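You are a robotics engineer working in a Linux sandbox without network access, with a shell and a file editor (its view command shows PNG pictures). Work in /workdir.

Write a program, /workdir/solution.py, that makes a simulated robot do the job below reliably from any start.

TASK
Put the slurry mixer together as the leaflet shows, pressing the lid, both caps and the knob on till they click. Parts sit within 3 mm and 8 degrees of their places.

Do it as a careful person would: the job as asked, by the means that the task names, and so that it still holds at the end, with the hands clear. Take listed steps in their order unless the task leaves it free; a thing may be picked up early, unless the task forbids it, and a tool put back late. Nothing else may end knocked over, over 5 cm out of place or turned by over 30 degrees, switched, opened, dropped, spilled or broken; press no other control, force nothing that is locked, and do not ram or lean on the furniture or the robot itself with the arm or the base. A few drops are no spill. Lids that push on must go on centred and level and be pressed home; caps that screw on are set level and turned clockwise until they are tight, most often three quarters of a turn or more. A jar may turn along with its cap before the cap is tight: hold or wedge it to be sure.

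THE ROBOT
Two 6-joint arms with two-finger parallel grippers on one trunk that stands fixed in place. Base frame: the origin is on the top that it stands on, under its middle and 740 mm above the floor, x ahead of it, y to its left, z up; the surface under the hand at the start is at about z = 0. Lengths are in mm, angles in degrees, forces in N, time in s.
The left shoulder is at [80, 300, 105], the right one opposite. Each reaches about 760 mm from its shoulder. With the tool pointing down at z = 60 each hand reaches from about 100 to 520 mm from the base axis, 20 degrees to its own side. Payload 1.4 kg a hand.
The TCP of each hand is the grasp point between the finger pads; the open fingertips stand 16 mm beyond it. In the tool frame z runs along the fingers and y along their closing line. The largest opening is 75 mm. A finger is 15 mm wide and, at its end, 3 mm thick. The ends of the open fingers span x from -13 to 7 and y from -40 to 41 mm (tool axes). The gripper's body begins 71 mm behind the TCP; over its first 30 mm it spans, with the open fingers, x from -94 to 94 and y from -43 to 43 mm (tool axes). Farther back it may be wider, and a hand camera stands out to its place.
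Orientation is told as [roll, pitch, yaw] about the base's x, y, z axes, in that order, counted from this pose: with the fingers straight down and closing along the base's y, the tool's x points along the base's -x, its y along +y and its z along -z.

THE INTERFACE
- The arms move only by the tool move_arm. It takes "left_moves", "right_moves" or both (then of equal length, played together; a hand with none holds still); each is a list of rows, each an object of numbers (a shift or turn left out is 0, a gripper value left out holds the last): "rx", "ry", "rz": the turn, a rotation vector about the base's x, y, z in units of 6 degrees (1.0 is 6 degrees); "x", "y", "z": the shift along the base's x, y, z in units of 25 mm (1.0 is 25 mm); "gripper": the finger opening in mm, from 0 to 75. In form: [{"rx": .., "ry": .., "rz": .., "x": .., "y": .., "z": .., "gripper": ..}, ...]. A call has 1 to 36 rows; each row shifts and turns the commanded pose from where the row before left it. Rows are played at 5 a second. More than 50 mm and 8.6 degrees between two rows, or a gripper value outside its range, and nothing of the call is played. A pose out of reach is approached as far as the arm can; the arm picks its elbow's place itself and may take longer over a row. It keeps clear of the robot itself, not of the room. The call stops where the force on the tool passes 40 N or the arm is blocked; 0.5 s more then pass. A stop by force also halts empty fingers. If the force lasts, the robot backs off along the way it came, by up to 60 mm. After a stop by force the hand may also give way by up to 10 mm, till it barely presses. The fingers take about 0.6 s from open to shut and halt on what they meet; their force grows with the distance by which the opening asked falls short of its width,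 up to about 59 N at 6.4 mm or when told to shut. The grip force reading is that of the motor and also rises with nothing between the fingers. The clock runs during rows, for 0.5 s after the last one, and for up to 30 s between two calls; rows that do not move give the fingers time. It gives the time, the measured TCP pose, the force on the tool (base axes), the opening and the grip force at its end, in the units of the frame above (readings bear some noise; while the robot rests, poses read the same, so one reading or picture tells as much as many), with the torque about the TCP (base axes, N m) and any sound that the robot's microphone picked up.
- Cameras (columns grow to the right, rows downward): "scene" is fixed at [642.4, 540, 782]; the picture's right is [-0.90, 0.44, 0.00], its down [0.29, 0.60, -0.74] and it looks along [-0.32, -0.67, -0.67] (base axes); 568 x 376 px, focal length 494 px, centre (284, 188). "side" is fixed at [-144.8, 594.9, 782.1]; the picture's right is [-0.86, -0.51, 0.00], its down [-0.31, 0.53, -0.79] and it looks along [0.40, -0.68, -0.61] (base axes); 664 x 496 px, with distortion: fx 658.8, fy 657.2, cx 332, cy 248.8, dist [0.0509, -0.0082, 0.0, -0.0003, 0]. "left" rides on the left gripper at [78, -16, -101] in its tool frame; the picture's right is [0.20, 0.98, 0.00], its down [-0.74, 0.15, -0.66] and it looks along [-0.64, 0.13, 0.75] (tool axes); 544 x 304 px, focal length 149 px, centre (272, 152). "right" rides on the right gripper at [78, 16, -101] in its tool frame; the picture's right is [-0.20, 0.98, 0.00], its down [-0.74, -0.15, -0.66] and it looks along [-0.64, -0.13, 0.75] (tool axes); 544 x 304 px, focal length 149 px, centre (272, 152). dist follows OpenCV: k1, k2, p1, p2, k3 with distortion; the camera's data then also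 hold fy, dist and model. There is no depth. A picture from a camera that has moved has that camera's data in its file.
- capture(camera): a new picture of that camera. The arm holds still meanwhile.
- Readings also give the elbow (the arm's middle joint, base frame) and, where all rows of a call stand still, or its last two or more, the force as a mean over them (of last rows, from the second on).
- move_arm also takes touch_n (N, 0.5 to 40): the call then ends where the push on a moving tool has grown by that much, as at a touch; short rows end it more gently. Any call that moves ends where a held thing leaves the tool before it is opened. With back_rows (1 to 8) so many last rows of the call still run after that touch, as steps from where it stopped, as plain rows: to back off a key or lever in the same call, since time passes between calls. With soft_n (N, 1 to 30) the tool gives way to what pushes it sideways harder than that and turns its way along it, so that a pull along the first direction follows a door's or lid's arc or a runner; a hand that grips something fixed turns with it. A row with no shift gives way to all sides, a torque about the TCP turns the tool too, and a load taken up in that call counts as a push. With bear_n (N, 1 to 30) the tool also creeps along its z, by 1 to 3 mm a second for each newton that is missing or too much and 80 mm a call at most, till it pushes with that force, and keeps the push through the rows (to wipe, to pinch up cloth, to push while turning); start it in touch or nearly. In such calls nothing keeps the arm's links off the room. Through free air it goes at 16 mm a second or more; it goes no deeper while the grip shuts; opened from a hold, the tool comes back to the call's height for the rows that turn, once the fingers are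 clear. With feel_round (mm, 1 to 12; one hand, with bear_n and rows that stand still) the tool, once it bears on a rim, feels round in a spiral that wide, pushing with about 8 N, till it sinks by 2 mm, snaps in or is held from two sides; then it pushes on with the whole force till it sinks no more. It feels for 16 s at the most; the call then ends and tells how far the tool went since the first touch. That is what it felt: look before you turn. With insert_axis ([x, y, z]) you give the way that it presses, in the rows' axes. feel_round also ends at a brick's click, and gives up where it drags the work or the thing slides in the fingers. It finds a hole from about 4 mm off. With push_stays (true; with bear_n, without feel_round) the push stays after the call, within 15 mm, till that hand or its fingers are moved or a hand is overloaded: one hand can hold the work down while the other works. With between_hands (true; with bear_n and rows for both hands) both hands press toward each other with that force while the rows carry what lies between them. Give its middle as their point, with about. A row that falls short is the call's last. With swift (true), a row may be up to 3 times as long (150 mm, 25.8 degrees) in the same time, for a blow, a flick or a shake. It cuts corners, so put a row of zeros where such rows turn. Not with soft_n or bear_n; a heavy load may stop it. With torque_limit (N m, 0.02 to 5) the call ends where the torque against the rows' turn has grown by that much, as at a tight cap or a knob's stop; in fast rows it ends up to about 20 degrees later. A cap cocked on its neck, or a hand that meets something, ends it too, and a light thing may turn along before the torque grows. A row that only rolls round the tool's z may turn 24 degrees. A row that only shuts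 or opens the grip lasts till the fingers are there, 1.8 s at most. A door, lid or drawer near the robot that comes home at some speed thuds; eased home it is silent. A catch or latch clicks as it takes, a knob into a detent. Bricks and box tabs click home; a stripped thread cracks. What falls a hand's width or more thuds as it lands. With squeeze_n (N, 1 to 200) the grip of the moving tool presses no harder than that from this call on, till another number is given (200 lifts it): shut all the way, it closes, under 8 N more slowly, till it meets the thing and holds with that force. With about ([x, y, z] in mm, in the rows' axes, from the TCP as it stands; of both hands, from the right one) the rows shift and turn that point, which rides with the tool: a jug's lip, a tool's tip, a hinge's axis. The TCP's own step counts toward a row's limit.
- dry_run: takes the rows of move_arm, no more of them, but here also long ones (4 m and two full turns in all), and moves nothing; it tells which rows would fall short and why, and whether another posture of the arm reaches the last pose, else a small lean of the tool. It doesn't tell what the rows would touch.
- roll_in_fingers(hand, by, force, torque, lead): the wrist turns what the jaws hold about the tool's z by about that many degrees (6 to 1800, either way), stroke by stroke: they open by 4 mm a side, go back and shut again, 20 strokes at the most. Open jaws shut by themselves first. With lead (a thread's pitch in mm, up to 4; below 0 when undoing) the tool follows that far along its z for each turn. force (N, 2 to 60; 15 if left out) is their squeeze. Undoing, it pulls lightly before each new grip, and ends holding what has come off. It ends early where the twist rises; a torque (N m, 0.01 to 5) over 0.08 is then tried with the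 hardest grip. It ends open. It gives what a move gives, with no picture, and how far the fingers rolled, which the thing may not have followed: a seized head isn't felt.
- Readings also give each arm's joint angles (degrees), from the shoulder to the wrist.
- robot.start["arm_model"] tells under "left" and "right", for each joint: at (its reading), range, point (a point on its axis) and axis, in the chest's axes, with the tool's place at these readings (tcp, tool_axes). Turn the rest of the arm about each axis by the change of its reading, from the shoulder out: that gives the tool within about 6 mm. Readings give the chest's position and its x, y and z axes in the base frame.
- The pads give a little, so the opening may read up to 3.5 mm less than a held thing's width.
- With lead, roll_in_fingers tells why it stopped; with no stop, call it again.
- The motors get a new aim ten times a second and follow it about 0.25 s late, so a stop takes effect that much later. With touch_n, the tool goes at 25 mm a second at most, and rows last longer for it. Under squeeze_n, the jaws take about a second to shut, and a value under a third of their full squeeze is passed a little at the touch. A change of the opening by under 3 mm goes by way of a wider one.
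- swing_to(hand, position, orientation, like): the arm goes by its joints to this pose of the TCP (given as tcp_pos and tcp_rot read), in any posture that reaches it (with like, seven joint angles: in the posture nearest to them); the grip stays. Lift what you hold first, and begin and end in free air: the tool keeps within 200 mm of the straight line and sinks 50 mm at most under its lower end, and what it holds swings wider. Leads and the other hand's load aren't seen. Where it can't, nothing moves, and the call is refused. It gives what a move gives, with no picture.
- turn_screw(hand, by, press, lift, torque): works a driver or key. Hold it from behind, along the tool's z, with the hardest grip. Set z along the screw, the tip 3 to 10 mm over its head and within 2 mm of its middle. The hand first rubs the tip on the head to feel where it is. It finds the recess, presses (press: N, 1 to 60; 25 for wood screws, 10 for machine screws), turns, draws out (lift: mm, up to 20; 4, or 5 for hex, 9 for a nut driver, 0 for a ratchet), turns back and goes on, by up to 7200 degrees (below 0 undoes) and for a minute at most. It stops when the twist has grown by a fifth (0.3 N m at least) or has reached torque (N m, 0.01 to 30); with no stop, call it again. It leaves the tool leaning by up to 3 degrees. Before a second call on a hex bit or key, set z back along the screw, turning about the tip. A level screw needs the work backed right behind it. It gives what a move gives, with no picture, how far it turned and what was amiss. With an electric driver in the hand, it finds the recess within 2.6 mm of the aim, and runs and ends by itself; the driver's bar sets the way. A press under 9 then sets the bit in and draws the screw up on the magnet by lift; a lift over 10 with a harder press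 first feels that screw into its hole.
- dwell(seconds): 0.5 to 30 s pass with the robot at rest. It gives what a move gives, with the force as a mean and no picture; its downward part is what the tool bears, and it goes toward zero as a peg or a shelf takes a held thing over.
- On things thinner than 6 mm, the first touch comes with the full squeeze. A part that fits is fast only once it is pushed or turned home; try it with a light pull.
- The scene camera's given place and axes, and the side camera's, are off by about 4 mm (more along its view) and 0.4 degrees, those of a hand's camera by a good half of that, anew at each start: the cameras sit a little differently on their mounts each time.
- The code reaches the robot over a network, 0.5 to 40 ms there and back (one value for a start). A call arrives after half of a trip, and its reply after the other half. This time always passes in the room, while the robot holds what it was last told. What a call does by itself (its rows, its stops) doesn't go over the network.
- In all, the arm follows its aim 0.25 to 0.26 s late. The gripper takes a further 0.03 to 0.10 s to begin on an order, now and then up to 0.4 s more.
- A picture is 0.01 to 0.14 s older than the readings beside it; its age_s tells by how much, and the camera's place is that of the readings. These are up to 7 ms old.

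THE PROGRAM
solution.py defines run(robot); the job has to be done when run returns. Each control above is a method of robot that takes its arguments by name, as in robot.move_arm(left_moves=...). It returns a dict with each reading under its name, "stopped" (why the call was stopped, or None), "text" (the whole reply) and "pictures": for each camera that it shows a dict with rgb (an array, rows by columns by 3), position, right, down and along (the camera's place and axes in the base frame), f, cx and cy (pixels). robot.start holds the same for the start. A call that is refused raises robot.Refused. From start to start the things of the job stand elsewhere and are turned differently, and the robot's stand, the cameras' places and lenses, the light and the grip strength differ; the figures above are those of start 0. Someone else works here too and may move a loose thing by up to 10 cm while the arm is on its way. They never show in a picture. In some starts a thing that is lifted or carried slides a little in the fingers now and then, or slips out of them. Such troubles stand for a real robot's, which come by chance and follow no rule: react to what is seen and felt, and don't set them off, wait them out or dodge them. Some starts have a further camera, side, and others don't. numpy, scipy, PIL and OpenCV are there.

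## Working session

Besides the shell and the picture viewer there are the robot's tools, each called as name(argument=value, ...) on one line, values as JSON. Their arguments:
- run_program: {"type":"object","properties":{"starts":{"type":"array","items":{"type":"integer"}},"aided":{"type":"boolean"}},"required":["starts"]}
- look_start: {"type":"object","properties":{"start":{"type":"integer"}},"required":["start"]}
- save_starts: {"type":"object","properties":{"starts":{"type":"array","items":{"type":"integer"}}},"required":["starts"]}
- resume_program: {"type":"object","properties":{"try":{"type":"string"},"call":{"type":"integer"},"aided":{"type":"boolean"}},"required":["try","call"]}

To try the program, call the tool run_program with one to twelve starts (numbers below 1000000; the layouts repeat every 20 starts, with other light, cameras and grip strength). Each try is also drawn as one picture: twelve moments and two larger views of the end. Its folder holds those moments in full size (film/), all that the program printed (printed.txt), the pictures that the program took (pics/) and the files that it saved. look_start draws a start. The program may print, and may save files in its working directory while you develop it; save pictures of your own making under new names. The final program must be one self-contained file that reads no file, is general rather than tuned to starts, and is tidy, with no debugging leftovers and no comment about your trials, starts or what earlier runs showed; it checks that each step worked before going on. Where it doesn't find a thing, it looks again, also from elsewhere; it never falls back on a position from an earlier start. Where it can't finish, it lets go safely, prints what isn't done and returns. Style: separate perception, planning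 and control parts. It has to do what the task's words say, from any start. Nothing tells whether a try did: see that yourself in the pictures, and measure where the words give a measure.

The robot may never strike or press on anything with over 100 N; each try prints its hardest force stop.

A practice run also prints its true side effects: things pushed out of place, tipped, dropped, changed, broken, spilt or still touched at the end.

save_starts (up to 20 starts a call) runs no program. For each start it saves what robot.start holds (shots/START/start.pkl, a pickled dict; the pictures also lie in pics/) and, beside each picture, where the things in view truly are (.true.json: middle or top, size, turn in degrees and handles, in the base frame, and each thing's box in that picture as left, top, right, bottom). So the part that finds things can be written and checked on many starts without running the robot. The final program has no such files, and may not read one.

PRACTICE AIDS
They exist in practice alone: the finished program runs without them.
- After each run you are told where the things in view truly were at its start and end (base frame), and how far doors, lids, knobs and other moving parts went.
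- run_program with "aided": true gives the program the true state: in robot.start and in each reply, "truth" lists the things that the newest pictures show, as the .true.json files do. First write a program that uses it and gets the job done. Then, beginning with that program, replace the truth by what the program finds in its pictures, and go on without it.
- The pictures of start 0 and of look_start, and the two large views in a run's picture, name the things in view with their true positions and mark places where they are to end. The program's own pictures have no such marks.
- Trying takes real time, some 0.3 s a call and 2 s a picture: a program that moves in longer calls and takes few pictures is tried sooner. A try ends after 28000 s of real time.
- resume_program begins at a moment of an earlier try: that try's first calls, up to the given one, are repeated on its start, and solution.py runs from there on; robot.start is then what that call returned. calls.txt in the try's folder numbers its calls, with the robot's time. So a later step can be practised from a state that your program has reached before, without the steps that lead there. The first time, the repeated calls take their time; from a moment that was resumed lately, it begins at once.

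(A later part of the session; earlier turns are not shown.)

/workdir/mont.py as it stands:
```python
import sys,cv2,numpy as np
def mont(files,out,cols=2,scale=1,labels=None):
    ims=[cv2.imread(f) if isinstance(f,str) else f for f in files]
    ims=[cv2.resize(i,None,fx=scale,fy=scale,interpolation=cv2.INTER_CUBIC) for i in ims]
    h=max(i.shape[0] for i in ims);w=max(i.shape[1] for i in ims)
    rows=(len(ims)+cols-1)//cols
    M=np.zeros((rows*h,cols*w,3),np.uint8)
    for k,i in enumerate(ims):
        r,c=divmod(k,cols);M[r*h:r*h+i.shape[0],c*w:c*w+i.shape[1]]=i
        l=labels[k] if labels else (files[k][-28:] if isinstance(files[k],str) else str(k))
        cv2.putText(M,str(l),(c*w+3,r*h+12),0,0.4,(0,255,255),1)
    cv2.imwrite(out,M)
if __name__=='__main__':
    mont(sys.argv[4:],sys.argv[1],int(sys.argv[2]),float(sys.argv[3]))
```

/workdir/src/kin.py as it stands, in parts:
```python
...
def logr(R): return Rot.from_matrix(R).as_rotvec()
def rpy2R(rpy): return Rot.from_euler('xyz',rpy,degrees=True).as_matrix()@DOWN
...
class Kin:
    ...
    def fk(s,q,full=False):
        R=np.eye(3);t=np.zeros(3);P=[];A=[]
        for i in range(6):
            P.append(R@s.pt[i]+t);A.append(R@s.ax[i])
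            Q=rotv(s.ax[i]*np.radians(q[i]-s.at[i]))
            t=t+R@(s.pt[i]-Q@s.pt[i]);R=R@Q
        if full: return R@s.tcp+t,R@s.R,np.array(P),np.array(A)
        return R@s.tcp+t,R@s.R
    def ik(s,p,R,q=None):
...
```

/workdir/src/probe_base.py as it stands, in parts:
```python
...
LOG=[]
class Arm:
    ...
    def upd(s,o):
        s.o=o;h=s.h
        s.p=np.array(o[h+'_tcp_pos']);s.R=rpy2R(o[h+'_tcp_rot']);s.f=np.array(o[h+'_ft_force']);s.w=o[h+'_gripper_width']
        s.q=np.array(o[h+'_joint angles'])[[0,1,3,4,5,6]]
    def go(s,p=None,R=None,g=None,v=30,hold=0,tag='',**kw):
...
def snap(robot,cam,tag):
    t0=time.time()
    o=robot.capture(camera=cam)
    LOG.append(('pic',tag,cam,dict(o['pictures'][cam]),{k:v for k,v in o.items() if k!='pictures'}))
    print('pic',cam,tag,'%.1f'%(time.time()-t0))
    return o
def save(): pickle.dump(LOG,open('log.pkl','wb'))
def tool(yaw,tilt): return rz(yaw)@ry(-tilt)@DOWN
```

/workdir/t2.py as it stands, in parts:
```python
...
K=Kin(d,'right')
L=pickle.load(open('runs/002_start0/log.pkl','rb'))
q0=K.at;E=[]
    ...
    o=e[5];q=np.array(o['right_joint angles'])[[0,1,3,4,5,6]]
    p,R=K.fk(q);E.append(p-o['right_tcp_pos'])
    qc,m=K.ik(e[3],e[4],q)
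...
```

```bash
cd /workdir; cat >> src/probe_base.py <<'E'
def jgo(A,Q,g=None,tag='',**kw):
    rows=[]
    for q in Q:
        p,R=A.K.fk(q)
        d=p-A.cp;w=np.degrees(logr(R@A.cR.T))
        row=dict(zip(['x','y','z','rx','ry','rz'],map(float,np.r_[d/25,w/6])))
        if g is not None: row['gripper']=g
        rows.append(row);A.cp,A.cR=p,R
    o=A.r.move_arm(**{A.h+'_moves':rows},**kw);A.upd(o)
    LOG.append(('move',tag,A.h,A.cp.copy(),A.cR.copy(),{k:v for k,v in o.items() if k!='pictures'},np.array(Q)))
    if o['stopped']: print(tag,o['stopped'])
    return o
E
cat > src/p2.py <<'E'
def run(robot):
  try:
    A=Arm(robot,'right')
    A.go([400,-290,200],tool(0,25))
    A.go([350,-120,200],tool(32,25),hold=3)
    q0,_=A.K.ik(A.cp,A.cR,A.q)
    sc=np.array([.08,.12,.15,.15,.15,.15])
    for k in list(range(0,16))+list(range(16,-17,-1))+list(range(-16,17)):
        jgo(A,[q0+k*sc],tag='ramp')
    for k in range(5): jgo(A,[q0+16*sc]*8,tag='creep')
    rng=np.random.default_rng(0)
    s=np.array([1,1,1,-1,1,1])*np.array([1.5,2.5,3.5,3,3,3])
    for k in range(8):
        q=q0+rng.uniform(-.3,.3,6)
        jgo(A,[q-s*a for a in [.5,1,1,.8,.6,.4,.2,0,0,0]],tag='appr')
    for k in range(8):
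        q=q0+rng.uniform(-.3,.3,6)
        jgo(A,[q-s*a for a in [.5,1,1]+list(np.linspace(.9,0,16))+[0,0]],tag='apprslow')
    amp=np.array([1,1.8,2.2,2.5,2.5,2.])
    for k in range(8):
        q=q0+rng.uniform(-.5,.5,6)
        jgo(A,[q+amp*a*(-1)**i for i,a in enumerate(np.linspace(1,.2,16))]+[q],tag='dith')
    for k in range(8):
        q=q0+rng.uniform(-.5,.5,6)
        jgo(A,[q+amp*a*(-1)**(i//2) for i,a in enumerate(np.linspace(.8,.2,32))]+[q],tag='dith2')
  finally: save()
E
cat src/kin.py src/probe_base.py src/p2.py > solution.py
cat > t3.py <<'E'
import sys;sys.path.insert(0,'src')
from kin import *
import pickle
np.set_printoptions(precision=2,suppress=True,linewidth=200,sign=' ',floatmode='fixed')
run=sys.argv[1];st=run.split('start')[1].strip('/')
K=Kin(pickle.load(open(f'shots/{st}/start.pkl','rb')),'right')
def fineq(o,h='right'):
    q=np.array(o[h+'_joint angles'])[[0,1,3,4,5,6]]
    p,R,P,A=K.fk(q,True)
    J=np.r_[np.radians(np.cross(A,p-P).T)/.06,A.T/.03,np.eye(6)/.03]
    e=np.r_[(o[h+'_tcp_pos']-p)/.06,np.degrees(logr(rpy2R(o[h+'_tcp_rot'])@R.T))/.03,np.zeros(6)]
    return q+np.linalg.lstsq(J,e,rcond=None)[0]
L=[e for e in pickle.load(open(run+'/log.pkl','rb')) if e[0]=='move' and len(e)>6]
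import matplotlib;matplotlib.use('Agg');import matplotlib.pyplot as plt
Q=np.array([fineq(e[5]) for e in L]);C=np.array([e[6][-1] for e in L]);tags=np.array([e[1] for e in L])
fig,ax=plt.subplots(2,3,figsize=(14,8))
m=(tags=='ramp')|(tags=='creep')
for j in range(6): ax.flat[j].plot(C[m,j]-C[0,j],Q[m,j]-C[0,j],'.-');ax.flat[j].grid()
plt.tight_layout();plt.savefig('v/a.png')
for t in dict.fromkeys(tags):
    m=tags==t;d=(Q-C)[m];print(t,d.mean(0),d.std(0),np.std([np.array(e[5]['right_tcp_pos'])-e[3] for e in L if e[1]==t],0))
tau=[]
for e,q in zip(L,Q):
    p,R,P,A=K.fk(q,True)
    tau.append(np.cross(A,p-P)@np.array(e[5]['right_ft_force'])/1000+A@np.array(e[5]['right_wrist_torque']))
tau=np.array(tau)
for j in range(6):
    c=np.polyfit(np.radians((Q-C)[:,j]),tau[:,j],1);print(j,c,np.std(tau[:,j]-np.polyval(c,np.radians((Q-C)[:,j]))))
E
python3 -c "import matplotlib; print(1)"; python3 -c "import torch"; python3 -c "import numba"; python3 -c "import sklearn"; which gcc
```

```text
Traceback (most recent call last):
  File "<string>", line 1, in <module>
    import matplotlib; print(1)
    ^^^^^^^^^^^^^^^^^
ModuleNotFoundError: No module named 'matplotlib'
Traceback (most recent call last):
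  File "<string>", line 1, in <module>
    import torch
ModuleNotFoundError: No module named 'torch'
Traceback (most recent call last):
  File "<string>", line 1, in <module>
    import numba
ModuleNotFoundError: No module named 'numba'
Traceback (most recent call last):
  File "<string>", line 1, in <module>
    import sklearn
ModuleNotFoundError: No module named 'sklearn'
which: no gcc in (/usr/local/sbin:/usr/local/bin:/usr/sbin:/usr/bin:/sbin:/bin)
```

run_program(starts=[0,1])

```text
start 0: the program crashed; ended at 74 s after 90 calls; force stops 0; side effects: none; picture: runs/003_start0/film.png
truly, at the start (base frame, mm): mixer jug middle [241.0, -196.0, 55.0], turned -107.0 degrees; square shaft middle [465.0, 19.0, 81.0], turned -84.0 degrees; wire beater middle [136.0, -25.0, 15.0], turned -157.0 degrees; beater spacer middle [467.0, 116.0, 6.0], turned 41.0 degrees; wire beater middle [367.0, 26.0, 15.0], turned -46.0 degrees; shaft bush middle [455.0, -137.0, 12.0], turned 134.0 degrees; mixer crank middle [376.0, -103.0, 12.0], turned 79.0 degrees; mixer lid middle [398.0, -235.0, 13.0], turned -73.0 degrees; shaft cap middle [497.0, -213.0, 8.0], turned -129.0 degrees; crank knob middle [235.0, -33.0, 14.0], turned -84.0 degrees; spout cap middle [491.0, -321.0, 8.0], turned 17.0 degrees; broccoli crown middle [386.0, 279.0, 29.0], turned -146.0 degrees; broccoli crown middle [386.0, 207.0, 29.0], turned -99.0 degrees; pineapple chunk middle [312.0, 279.0, 18.0], turned -177.0 degrees; pineapple chunk middle [313.0, 206.0, 18.0], turned -130.0 degrees; vegetable board middle [314.0, 207.0, 5.0], turned -90.0 degrees
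truly, at the end (base frame, mm): mixer jug middle [241.0, -196.0, 55.0], turned -107.0 degrees; square shaft middle [465.0, 19.0, 81.0], turned -84.0 degrees; wire beater middle [136.0, -25.0, 15.0], turned -157.0 degrees; beater spacer middle [467.0, 116.0, 6.0], turned 41.0 degrees; wire beater middle [367.0, 26.0, 15.0], turned -46.0 degrees; shaft bush middle [455.0, -137.0, 12.0], turned 134.0 degrees; mixer crank middle [376.0, -103.0, 12.0], turned 79.0 degrees; mixer lid middle [398.0, -235.0, 13.0], turned -73.0 degrees; shaft cap middle [497.0, -213.0, 8.0], turned -129.0 degrees; crank knob middle [235.0, -33.0, 14.0], turned -84.0 degrees; spout cap middle [491.0, -321.0, 8.0], turned 17.0 degrees; broccoli crown middle [386.0, 279.0, 29.0], turned -146.0 degrees; broccoli crown middle [386.0, 207.0, 29.0], turned -99.0 degrees; pineapple chunk middle [312.0, 279.0, 18.0], turned -177.0 degrees; pineapple chunk middle [313.0, 206.0, 18.0], turned -130.0 degrees; vegetable board middle [314.0, 207.0, 5.0], turned -90.0 degrees
right  t 1.3 cmd [ 400. -290.  200.] err [-3.5  0.4 -2.7] [0.9 1.8 0.6] f [ 3.4 -0.2  4. ] w 75.0 None [] 0.5
right  t 3.7 cmd [ 350. -120.  200.] err [-7.7 -3.8 -3.5] [ 0.2  1.6 -0.8] f [-2.9 -3.1 -3. ] w 75.0 None [] 0.8
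Traceback (most recent call last):
  File "solution.py", line 95, in run
    jgo(A,[q-s*a for a in [.5,1,1,.8,.6,.4,.2,0,0,0]],tag='appr')
    ~~~^^^^^^^^^^^^^^^^^^^^^^^^^^^^^^^^^^^^^^^^^^^^^^^^^^^^^^^^^^
  File "solution.py", line 77, in jgo
    o=A.r.move_arm(**{A.h+'_moves':rows},**kw);A.upd(o)
Refused: row 1 steps farther than a row can; nothing moved

start 1: the program crashed; ended at 77 s after 90 calls; force stops 0; side effects: none; picture: runs/003_start1/film.png
truly, at the start (base frame, mm): mixer jug middle [356.0, -135.0, 55.0], turned -90.0 degrees; square shaft middle [468.0, -10.0, 81.0], turned -95.0 degrees; wire beater middle [184.0, -87.0, 15.0], turned -106.0 degrees; beater spacer middle [306.0, -251.0, 6.0], turned 53.0 degrees; wire beater middle [288.0, 13.0, 15.0], turned -94.0 degrees; shaft bush middle [482.0, -225.0, 12.0], turned -23.0 degrees; mixer crank middle [409.0, -288.0, 12.0], turned -150.0 degrees; mixer lid middle [206.0, -257.0, 13.0], turned -116.0 degrees; shaft cap middle [120.0, 48.0, 8.0], turned -12.0 degrees; crank knob middle [377.0, -15.0, 14.0], turned 129.0 degrees; spout cap middle [438.0, -97.0, 8.0], turned -129.0 degrees; broccoli crown middle [386.0, 279.0, 29.0], turned -146.0 degrees; broccoli crown middle [386.0, 207.0, 29.0], turned -99.0 degrees; pineapple chunk middle [312.0, 279.0, 18.0], turned -177.0 degrees; pineapple chunk middle [313.0, 206.0, 18.0], turned -130.0 degrees; vegetable board middle [314.0, 207.0, 5.0], turned -90.0 degrees
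truly, at the end (base frame, mm): mixer jug middle [356.0, -135.0, 55.0], turned -90.0 degrees; square shaft middle [468.0, -10.0, 81.0], turned -95.0 degrees; wire beater middle [184.0, -87.0, 15.0], turned -106.0 degrees; beater spacer middle [306.0, -251.0, 6.0], turned 53.0 degrees; wire beater middle [288.0, 13.0, 15.0], turned -94.0 degrees; shaft bush middle [482.0, -225.0, 12.0], turned -23.0 degrees; mixer crank middle [409.0, -288.0, 12.0], turned -150.0 degrees; mixer lid middle [206.0, -257.0, 13.0], turned -116.0 degrees; shaft cap middle [120.0, 48.0, 8.0], turned -12.0 degrees; crank knob middle [377.0, -15.0, 14.0], turned 129.0 degrees; spout cap middle [438.0, -97.0, 8.0], turned -129.0 degrees; broccoli crown middle [386.0, 279.0, 29.0], turned -146.0 degrees; broccoli crown middle [386.0, 207.0, 29.0], turned -99.0 degrees; pineapple chunk middle [312.0, 279.0, 18.0], turned -177.0 degrees; pineapple chunk middle [313.0, 206.0, 18.0], turned -130.0 degrees; vegetable board middle [314.0, 207.0, 5.0], turned -90.0 degrees
right  t 1.4 cmd [ 400. -290.  200.] err [-4.3 -0.2 -2.3] [0.7 2.  0.6] f [ 4.3 -1.6  5. ] w 75.1 None [] 0.5
right  t 3.7 cmd [ 350. -120.  200.] err [-6.8 -4.   0.6] [ 0.4  0.9 -0.5] f [-2.9 -1.8 -3.9] w 75.1 None [] 0.9
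Traceback (most recent call last):
  File "solution.py", line 95, in run
    jgo(A,[q-s*a for a in [.5,1,1,.8,.6,.4,.2,0,0,0]],tag='appr')
    ~~~^^^^^^^^^^^^^^^^^^^^^^^^^^^^^^^^^^^^^^^^^^^^^^^^^^^^^^^^^^
  File "solution.py", line 77, in jgo
    o=A.r.move_arm(**{A.h+'_moves':rows},**kw);A.upd(o)
Refused: row 1 steps farther than a row can; nothing moved
```

```bash
cd /workdir; cat >> mont.py <<'E'
def plot(series,size=(420,320),title=''):
    im=np.full((size[1],size[0],3),255,np.uint8)
    X=np.concatenate([s[0] for s in series]);Y=np.concatenate([s[1] for s in series])
    x0,x1,y0,y1=X.min(),X.max()+1e-9,Y.min(),Y.max()+1e-9
    cols=[(200,0,0),(0,0,200),(0,150,0),(0,150,200),(150,0,150),(0,0,0)]
    for k,s in enumerate(series):
        P=np.c_[20+(np.array(s[0])-x0)/(x1-x0)*(size[0]-40),size[1]-20-(np.array(s[1])-y0)/(y1-y0)*(size[1]-50)].astype(np.int32)
        if len(s)<3: cv2.polylines(im,[P],False,cols[k%6],1)
        for p in P: cv2.circle(im,tuple(map(int,p)),2,cols[k%6],-1)
    cv2.putText(im,f'{title} x {x0:.2f}..{x1:.2f} y {y0:.2f}..{y1:.2f}',(25,14),0,.45,(0,0,0),1)
    return im
E
python3 - <<'E'
s=open('t3.py').read()
s=s.replace("import matplotlib;matplotlib.use('Agg');import matplotlib.pyplot as plt","from mont import *")
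s=s.replace("fig,ax=plt.subplots(2,3,figsize=(14,8))\n","")
s=s.replace("for j in range(6): ax.flat[j].plot(C[m,j]-C[0,j],Q[m,j]-C[0,j],'.-');ax.flat[j].grid()\nplt.tight_layout();plt.savefig('v/a.png')","if m.any(): mont([plot([(C[m,j]-C[0,j],Q[m,j]-C[0,j])]) for j in range(6)],'v/a.png',3)")
open('t3.py','w').write(s)
E
python3 t3.py runs/003_start1;python3 t3.py runs/003_start0
```

```text
ramp [-0.20 -0.17  0.15  0.01 -0.26 -0.17] [ 0.36  0.99  0.72  0.92  0.90  0.60] [ 3.92  2.41  9.93]
creep [-0.40 -1.02 -0.45 -0.86 -1.13 -0.73] [ 0.02  0.03  0.04  0.01  0.00  0.01] [ 0.15  0.08  0.34]
0 [ 40.46   0.10] 0.16224044446617145
1 [ 28.59   0.11] 0.34051201027785816
2 [ 38.13   0.01] 0.4339304550622566
3 [ 7.59  0.09] 0.3199569131757823
4 [-5.30 -0.02] 0.08308580689042629
5 [ 7.40  0.01] 0.04089832917112506
ramp [-0.21 -0.04  0.27 -0.11 -0.34 -0.07] [ 0.34  0.93  0.80  0.85  0.93  0.62] [ 3.94  2.60  9.59]
creep [-0.34 -0.95 -0.36 -1.17 -1.01 -0.65] [ 0.03  0.02  0.05  0.01  0.01  0.02] [ 0.22  0.12  0.40]
0 [ 32.40   0.09] 0.18052160815733986
1 [ 27.67   0.12] 0.42569418753432303
2 [46.44 -0.03] 0.49682726277259254
3 [ 11.85   0.14] 0.44546209182087954
4 [-3.30 -0.02] 0.08932143222461444
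5 [ 6.54  0.00] 0.037319566836924715
```

View /workdir/v/a.png

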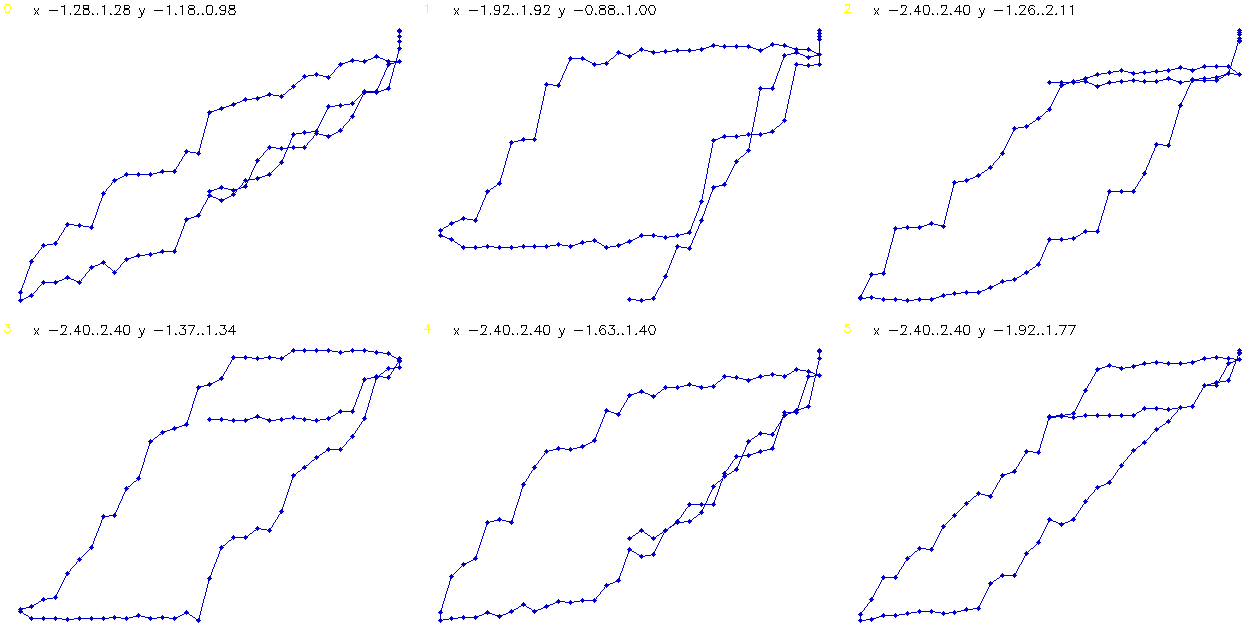

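```bash
cd /workdir; cat > src/p2.py <<'E'
def run(robot):
  try:
    A=Arm(robot,'right')
    A.go([400,-290,200],tool(0,25))
    A.go([350,-120,200],tool(32,25),hold=3)
    q0,_=A.K.ik(A.cp,A.cR,A.q)
    rng=np.random.default_rng(0)
    s=np.array([1,1,1,-1,1,1])*np.array([1.5,2.5,3.,3,3,3])
    for k in range(8):
        q=q0+rng.uniform(-.3,.3,6)
        jgo(A,[q-s*a for a in [.5,1,1,.8,.6,.4,.2,0,0,0]],tag='appr')
    for k in range(8):
        q=q0+rng.uniform(-.3,.3,6)
        jgo(A,[q-s*a for a in [.5,1,1]+list(np.linspace(.9,0,16))+[0,0]],tag='apprslow')
    amp=np.array([1,1.8,-2.2,2.2,2.2,1.8])
    for k in range(8):
        q=q0+rng.uniform(-.5,.5,6)
        jgo(A,[q]+[q+amp*a*(-1)**i for i,a in enumerate(np.linspace(1,.2,16))]+[q],tag='dith')
    for k in range(8):
        q=q0+rng.uniform(-.5,.5,6)
        jgo(A,[q]+[q+amp*a*(-1)**(i//2) for i,a in enumerate(np.linspace(.8,.2,32))]+[q],tag='dith2')
    for a in np.linspace(.4,1.5,12):
      for sg in [1,1,-1,-1]:
        q=A.q.copy()
        jgo(A,[q,q+sg*a*amp,q],tag='pulse')
  finally: save()
E
cat src/kin.py src/probe_base.py src/p2.py > solution.py
cat >> t3.py <<'E'
m=np.where(tags=='pulse')[0]
if len(m):
    U=np.array([L[i][6][1]-Q[i-1] for i in m]);D=Q[m]-Q[m-1]
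    mont([plot([(U[:,j],D[:,j],0)]) for j in range(6)],'v/a.png',3)
E
```

```text
(no output)
```

run_program(starts=[0], aided=true)

```text
start 0: the program ran to its end; ended at 207 s after 82 calls; force stops 0; side effects: none; picture: runs/004_start0/film.png
truly, at the start (base frame, mm): mixer jug middle [241.0, -196.0, 55.0], turned -107.0 degrees; square shaft middle [465.0, 19.0, 81.0], turned -84.0 degrees; wire beater middle [136.0, -25.0, 15.0], turned -157.0 degrees; beater spacer middle [467.0, 116.0, 6.0], turned 41.0 degrees; wire beater middle [367.0, 26.0, 15.0], turned -46.0 degrees; shaft bush middle [455.0, -137.0, 12.0], turned 134.0 degrees; mixer crank middle [376.0, -103.0, 12.0], turned 79.0 degrees; mixer lid middle [398.0, -235.0, 13.0], turned -73.0 degrees; shaft cap middle [497.0, -213.0, 8.0], turned -129.0 degrees; crank knob middle [235.0, -33.0, 14.0], turned -84.0 degrees; spout cap middle [491.0, -321.0, 8.0], turned 17.0 degrees; broccoli crown middle [386.0, 279.0, 29.0], turned -146.0 degrees; broccoli crown middle [386.0, 207.0, 29.0], turned -99.0 degrees; pineapple chunk middle [312.0, 279.0, 18.0], turned -177.0 degrees; pineapple chunk middle [313.0, 206.0, 18.0], turned -130.0 degrees; vegetable board middle [314.0, 207.0, 5.0], turned -90.0 degrees
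truly, at the end (base frame, mm): mixer jug middle [241.0, -196.0, 55.0], turned -107.0 degrees; square shaft middle [465.0, 19.0, 81.0], turned -84.0 degrees; wire beater middle [136.0, -25.0, 15.0], turned -157.0 degrees; beater spacer middle [467.0, 116.0, 6.0], turned 41.0 degrees; wire beater middle [367.0, 26.0, 15.0], turned -46.0 degrees; shaft bush middle [455.0, -137.0, 12.0], turned 134.0 degrees; mixer crank middle [376.0, -103.0, 12.0], turned 79.0 degrees; mixer lid middle [398.0, -235.0, 13.0], turned -73.0 degrees; shaft cap middle [497.0, -213.0, 8.0], turned -129.0 degrees; crank knob middle [235.0, -33.0, 14.0], turned -84.0 degrees; spout cap middle [491.0, -321.0, 8.0], turned 17.0 degrees; broccoli crown middle [386.0, 279.0, 29.0], turned -146.0 degrees; broccoli crown middle [386.0, 207.0, 29.0], turned -99.0 degrees; pineapple chunk middle [312.0, 279.0, 18.0], turned -177.0 degrees; pineapple chunk middle [313.0, 206.0, 18.0], turned -130.0 degrees; vegetable board middle [314.0, 207.0, 5.0], turned -90.0 degrees
right  t 1.3 cmd [ 400. -290.  200.] err [-3.6  0.8 -3. ] [0.9 1.9 0.6] f [3.6 0.  4.6] w 75.0 None [] 0.6
right  t 3.6 cmd [ 350. -120.  200.] err [-7.3 -3.9 -2.1] [ 0.2  1.3 -0.6] f [-4.1 -3.1 -4.1] w 75.0 None [] 0.9
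```

```bash
cd /workdir; python3 t3.py runs/004_start0
```

```text
appr [-0.48 -0.98 -0.88  1.07 -1.13 -0.78] [ 0.12  0.14  0.27  0.24  0.13  0.16] [ 0.56  0.45  0.79]
apprslow [-0.41 -0.94 -0.70  0.87 -1.24 -0.84] [ 0.17  0.12  0.12  0.11  0.16  0.16] [ 0.66  0.77  0.95]
dith [ 0.07  0.20  0.19  0.09 -0.17  0.03] [ 0.11  0.23  0.25  0.12  0.16  0.09] [ 1.14  0.69  2.02]
dith2 [-0.01  0.22  0.40 -0.23 -0.09 -0.06] [ 0.05  0.08  0.08  0.08  0.05  0.05] [ 0.42  0.38  0.49]
pulse [ 0.05  0.05  0.33 -0.15 -0.01 -0.06] [ 0.14  0.20  0.54  0.37  0.26  0.32] [ 0.62  0.64  1.94]
0 [27.17 -0.05] 0.193314869474553
1 [29.94 -0.05] 0.3518297528757426
2 [47.23 -0.25] 0.4335983580698824
3 [-15.49  -0.04] 0.3589167810330612
4 [-5.14 -0.00] 0.08905334863325509
5 [ 6.80  0.01] 0.03465692651089101
```

View /workdir/v/a.png

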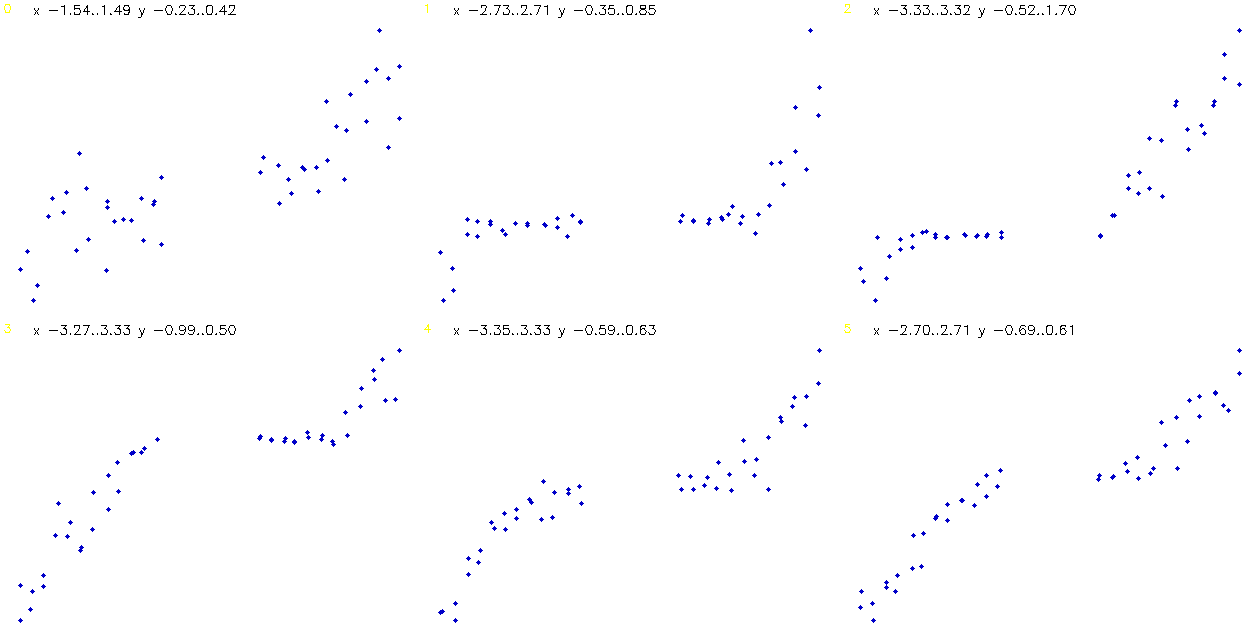

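```bash
cd /workdir; cat >> mont.py <<'E'
def crop(im,x0,y0,x1,y1,s=4,gamma=1,grid=20):
    if isinstance(im,str): im=cv2.imread(im)
    c=cv2.resize(im[y0:y1,x0:x1],None,fx=s,fy=s,interpolation=cv2.INTER_CUBIC)
    c=(255*(c/255.)**gamma).astype(np.uint8)
    if grid:
        for x in range((x0//grid+1)*grid,x1,grid):
            cv2.putText(c,str(x),(int((x-x0+.5)*s)-10,24),0,.35,(0,255,0),1)
            for y in range((y0//grid+1)*grid,y1,grid):
                cv2.circle(c,(int((x-x0+.5)*s),int((y-y0+.5)*s)),1,(0,255,0),-1)
        for y in range((y0//grid+1)*grid,y1,grid): cv2.putText(c,str(y),(0,int((y-y0+.5)*s)+4),0,.35,(0,255,0),1)
    return c
E
python3 - <<'E'
from mont import *
P='runs/002_start0/pics/'
mont([crop(P+n+'_right.png',155,110,400,304,3.6,.55) for n in ['022','117']]+[crop('shots/5/pics/000_side.png',170,60,330,200,5,.6,0),crop('shots/4/pics/000_side.png',70,70,250,210,5,.6,0)],'v/a.png',2)
E
```

```text
(no output)
```

View /workdir/v/a.png

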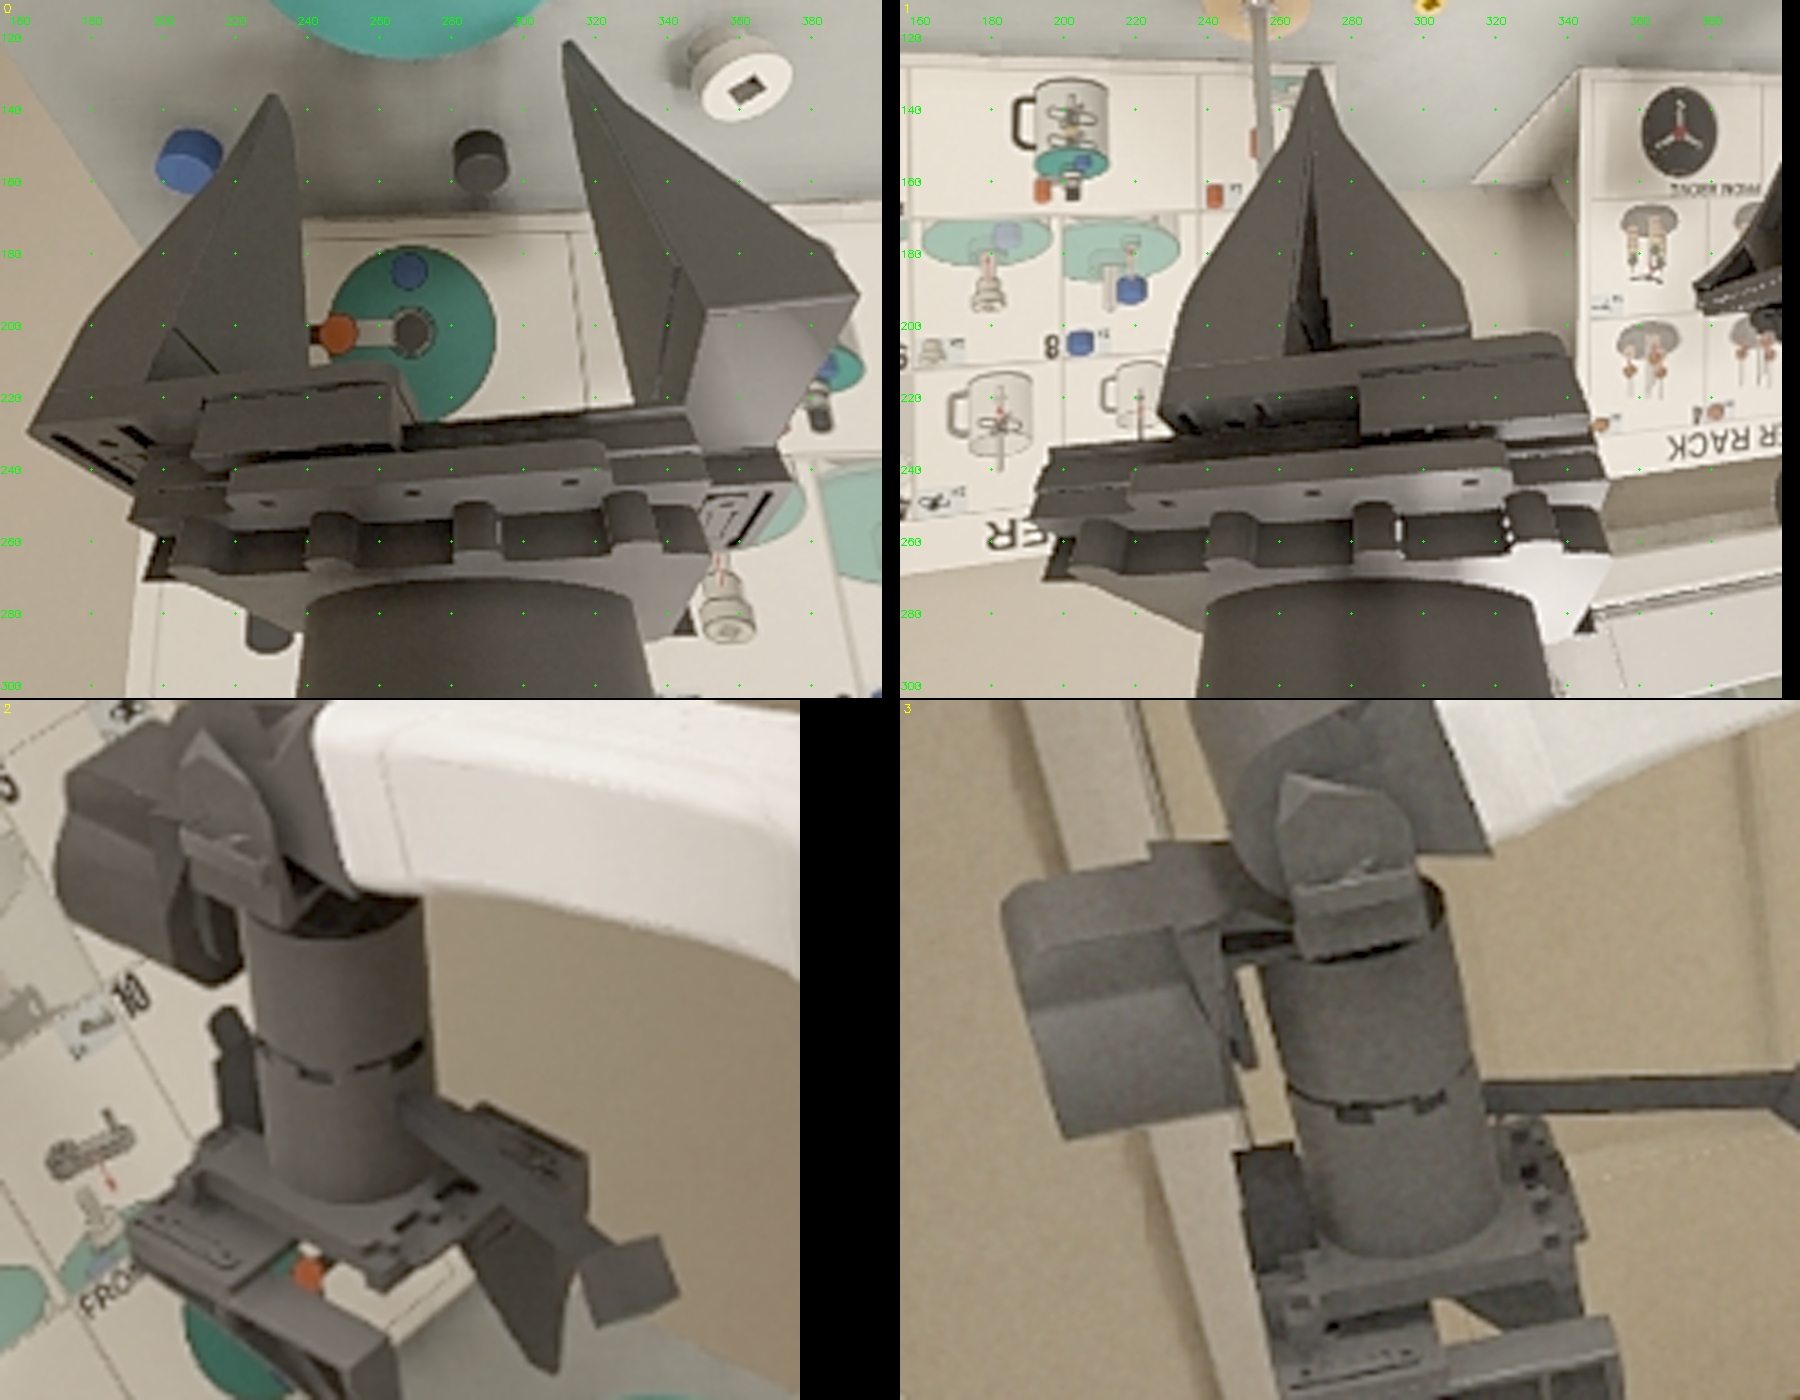

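```bash
cd /workdir; cat > dev.py <<'E'
import sys;sys.path.insert(0,'src')
from kin import *
from mont import *
import pickle,json,glob
np.set_printoptions(precision=2,suppress=True,linewidth=200)
def start(s): return pickle.load(open(f'shots/{s}/start.pkl','rb'))
def truth(s): return json.load(open(f'shots/{s}/pics/000_scene.true.json'))['things']
def camR(p): return Rot.from_matrix(np.array([p['right'],p['down'],p['along']]).T).as_matrix()
def ray(p,uv):
    x=np.array([(uv[0]-p['cx'])/p['f'],(uv[1]-p['cy'])/p.get('fy',p['f'])])
    if 'dist' in p: x=cv2.undistortPoints(x.reshape(1,1,2),np.eye(3),np.array(p['dist'])).ravel()
    d=camR(p)@np.r_[x,1];return np.array(p['position']),d/np.linalg.norm(d)
def tri(rays):
    A=sum(np.eye(3)-np.outer(d,d) for o,d in rays);b=sum((np.eye(3)-np.outer(d,d))@o for o,d in rays);return np.linalg.solve(A,b)
def onz(p,uv,z=0):
    o,d=ray(p,uv);return o+d*(z-o[2])/d[2]
E
python3 - <<'E'
from dev import *
d=start(0);P=d['pictures']
c=tri([ray(P['scene'],(256,103)),ray(P['side'],(356,152))]);print(c,rpy2R(d['right_tcp_rot']).T@(c-d['right_tcp_pos']))
print('leaf top right',tri([ray(P['scene'],(62,120)),ray(P['side'],(207,79))]))
print('leaf top left',tri([ray(P['scene'],(100,282)),ray(P['side'],(29,173))]))
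print('bottom',onz(P['scene'],(226,343)),onz(P['side'],(278,212)))
print('table corner',onz(P['scene'],(368,130)),onz(P['side'],(560,290)))
print('mast',onz(P['side'],(457,440),15),tri([ray(P['scene'],(443,195)),ray(P['side'],(461,395))]))
for s,cam,pts in [(2,'side',[(229,188)]),(5,'side',[(108,305)]),(5,'scene',[(343,131)]),(2,'scene',[(81,332)]),(1,'scene',[(476,246),(150,216)]),(3,'scene',[(466,210),(124,255)]),(8,'scene',[(483,222)])]:
    print(s,[onz(start(s)['pictures'][cam],u) for u in pts])
# top-down maps
ims=[]
for s in range(20):
    P=start(s)['pictures']; p=P['scene']
    X,Y=np.meshgrid(np.arange(620,-60,-2.),np.arange(200,-560,-2.),indexing='ij')
    W=np.stack([X,Y,0*X],-1)-p['position'];C=W@camR(p)
    ims.append(cv2.remap(p['rgb'][...,::-1],(C[...,0]/C[...,2]*p['f']+p['cx']).astype('f4'),(C[...,1]/C[...,2]*p['f']+p['cy']).astype('f4'),1))
mont(ims,'v/a.png',5)
E
```

```text
[ 315.93 -267.27  234.81] [  84.12   26.69 -111.1 ]
leaf top right [ 679.78 -330.05  261.56]
leaf top left [685.34  81.39 262.23]
bottom [532.72  79.58   0.  ] [ 532.27 -332.68    0.  ]
table corner [ -43.65 -354.44    0.  ] [ -42.89 -383.25    0.  ]
mast [-7.97 22.16 15.  ] [ 4.66 -5.98 70.9 ]
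2 [array([532.33,  75.32,   0.  ])]
5 [array([540.21, -29.08,   0.  ])]
5 [array([ -55.85, -469.21,    0.  ])]
2 [array([ -49.61, -371.57,    0.  ])]
1 [array([ -54.04, -377.13,    0.  ]), array([520.76,  51.84,   0.  ])]
3 [array([ -45.85, -354.72,    0.  ]), array([537.58,  81.75,   0.  ])]
8 [array([ -56.79, -374.89,    0.  ])]
```

View /workdir/v/a.png

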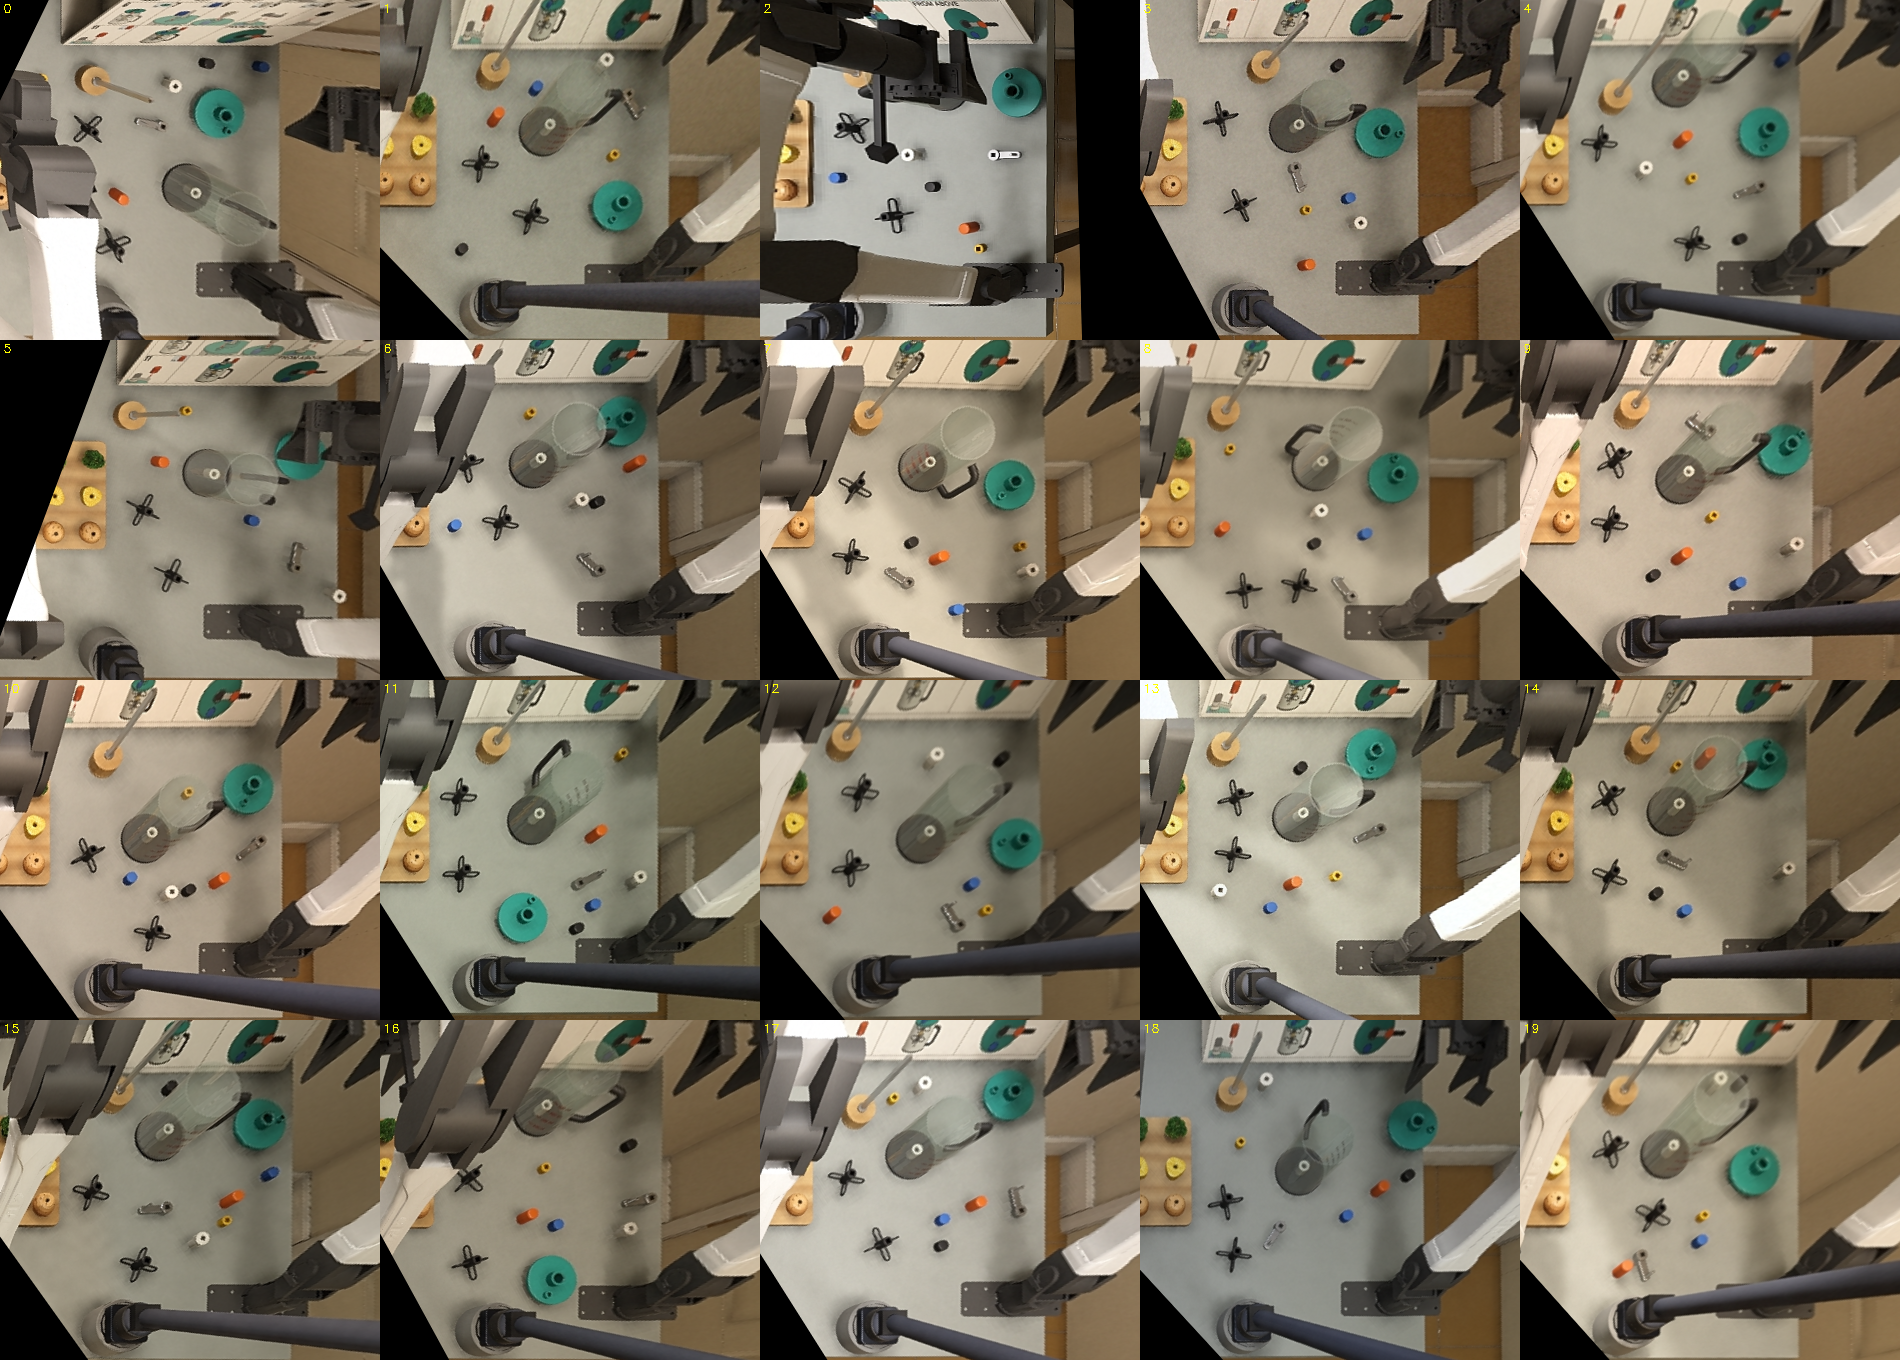

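```bash
cd /workdir; cat > src/p3.py <<'E'
def spheres(K,q,h,w=75):
    p,R,P,A=K.fk(q,True);sg=1 if h=='right' else -1
    S=[]
    for s in(1,-1):
        S+=[(0,s*(w/2+1.5),13,4),(0,s*(w/2+4),-5,9)]
        for t in (1,-1): S+=[(t*10,s*(w/2+10),-30,12),(t*22,s*(w/2+13),-58,17),(t*25,s*30,-78,20)]
    S+=[(0,0,-110,32),(0,0,-150,32),(84,26*sg,-111,18),(55,16*sg,-118,12)]
    S=np.array(S,float);C=S[:,:3]@R.T+p
    ex=[P[4]]+[P[2]+(P[3]-P[2])*a for a in np.linspace(0,1,6)]
    return np.r_[C,ex],np.r_[S[:,3],[45]*7]
def clear(K,q,h,T,w):
    C,r=spheres(K,q,h,w);d=[(C[:,2]-r).min()]
    d.append((((515-C[:,0])*.867+C[:,2]*.498)-r).min())
    for t in T+[dict(centre=[0,0,0],size=[110,110],foot_top_z=[0,900])]:
        a=np.hypot(*(C[:,:2]-t['centre'][:2]).T)-max(t['size'][:2])/2;b=C[:,2]-t['foot_top_z'][1]
        d.append((np.hypot(np.maximum(a,0),np.maximum(b,0))-r).min())
    return min(d)
def jmove(A,q0,q1,g=None):
    p0,R0=A.K.fk(q0);p1,R1=A.K.fk(q1)
    n=int(max(2,np.linalg.norm(p1-p0)/25,np.abs(q1-q0).sum()/9,np.degrees(np.linalg.norm(logr(R1@R0.T)))/5))+1
    Q=[q0+(q1-q0)*a for a in np.linspace(0,1,n+1)[1:]]+[q1]*4
    for i in range(0,len(Q),36): jgo(A,Q[i:i+36],g)
def run(robot):
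  try:
    T=robot.start['truth'];rng=np.random.default_rng(int(T[0]['centre'][0]))
    for h in ['right','left']:
        A=Arm(robot,h);K=A.K;sg=1 if h=='right' else -1
        A.go();snap(robot,h,'c')
        A.go([330,-270*sg,210],tool(0,25),g=40,hold=3);snap(robot,h,'c')
        q0,_=K.ik(A.cp,A.cR,A.q);qh=q0;n=0;snap(robot,'scene','c');snap(robot,'side','c')
        t0=time.time()
        while n<(60 if h=='right' else 25) and time.time()-t0<300:
            if h=='right':
                p=rng.uniform([150,-350,40],[480,50,240])
                if rng.random()<.6:
                    t=T[rng.integers(11)];p=np.r_[t['centre'][:2],t['foot_top_z'][1]+35]+rng.uniform([-40,-40,0],[50,40,30])
            else: p=rng.uniform([200,-120,130],[450,120,260])
            R=tool(np.degrees(np.arctan2(p[1]+300*sg,p[0]-60))+rng.uniform(-70,70),rng.uniform(-5,45))
            q,m=K.ik(p,R,q0)
            if m<4: continue
            if min(clear(K,q0+(q-q0)*a,h,T,40) for a in np.linspace(1,0,14))<18: continue
            jmove(A,q0,q);q0=q;snap(robot,h,'c');n+=1
        A.go(A.cp*[1,1,0]+[0,0,215],tool(np.degrees(np.arctan2(A.cp[1]+300*sg,A.cp[0]-60)),38))
        q0,_=K.ik(A.cp,A.cR,A.q);qh[0]-=20*(h=='right');jmove(A,q0,qh)
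  finally: save()
E
cat src/kin.py src/probe_base.py src/p3.py | sed "s/^    print('pic'.*//" > solution.py
```

```text
(no output)
```

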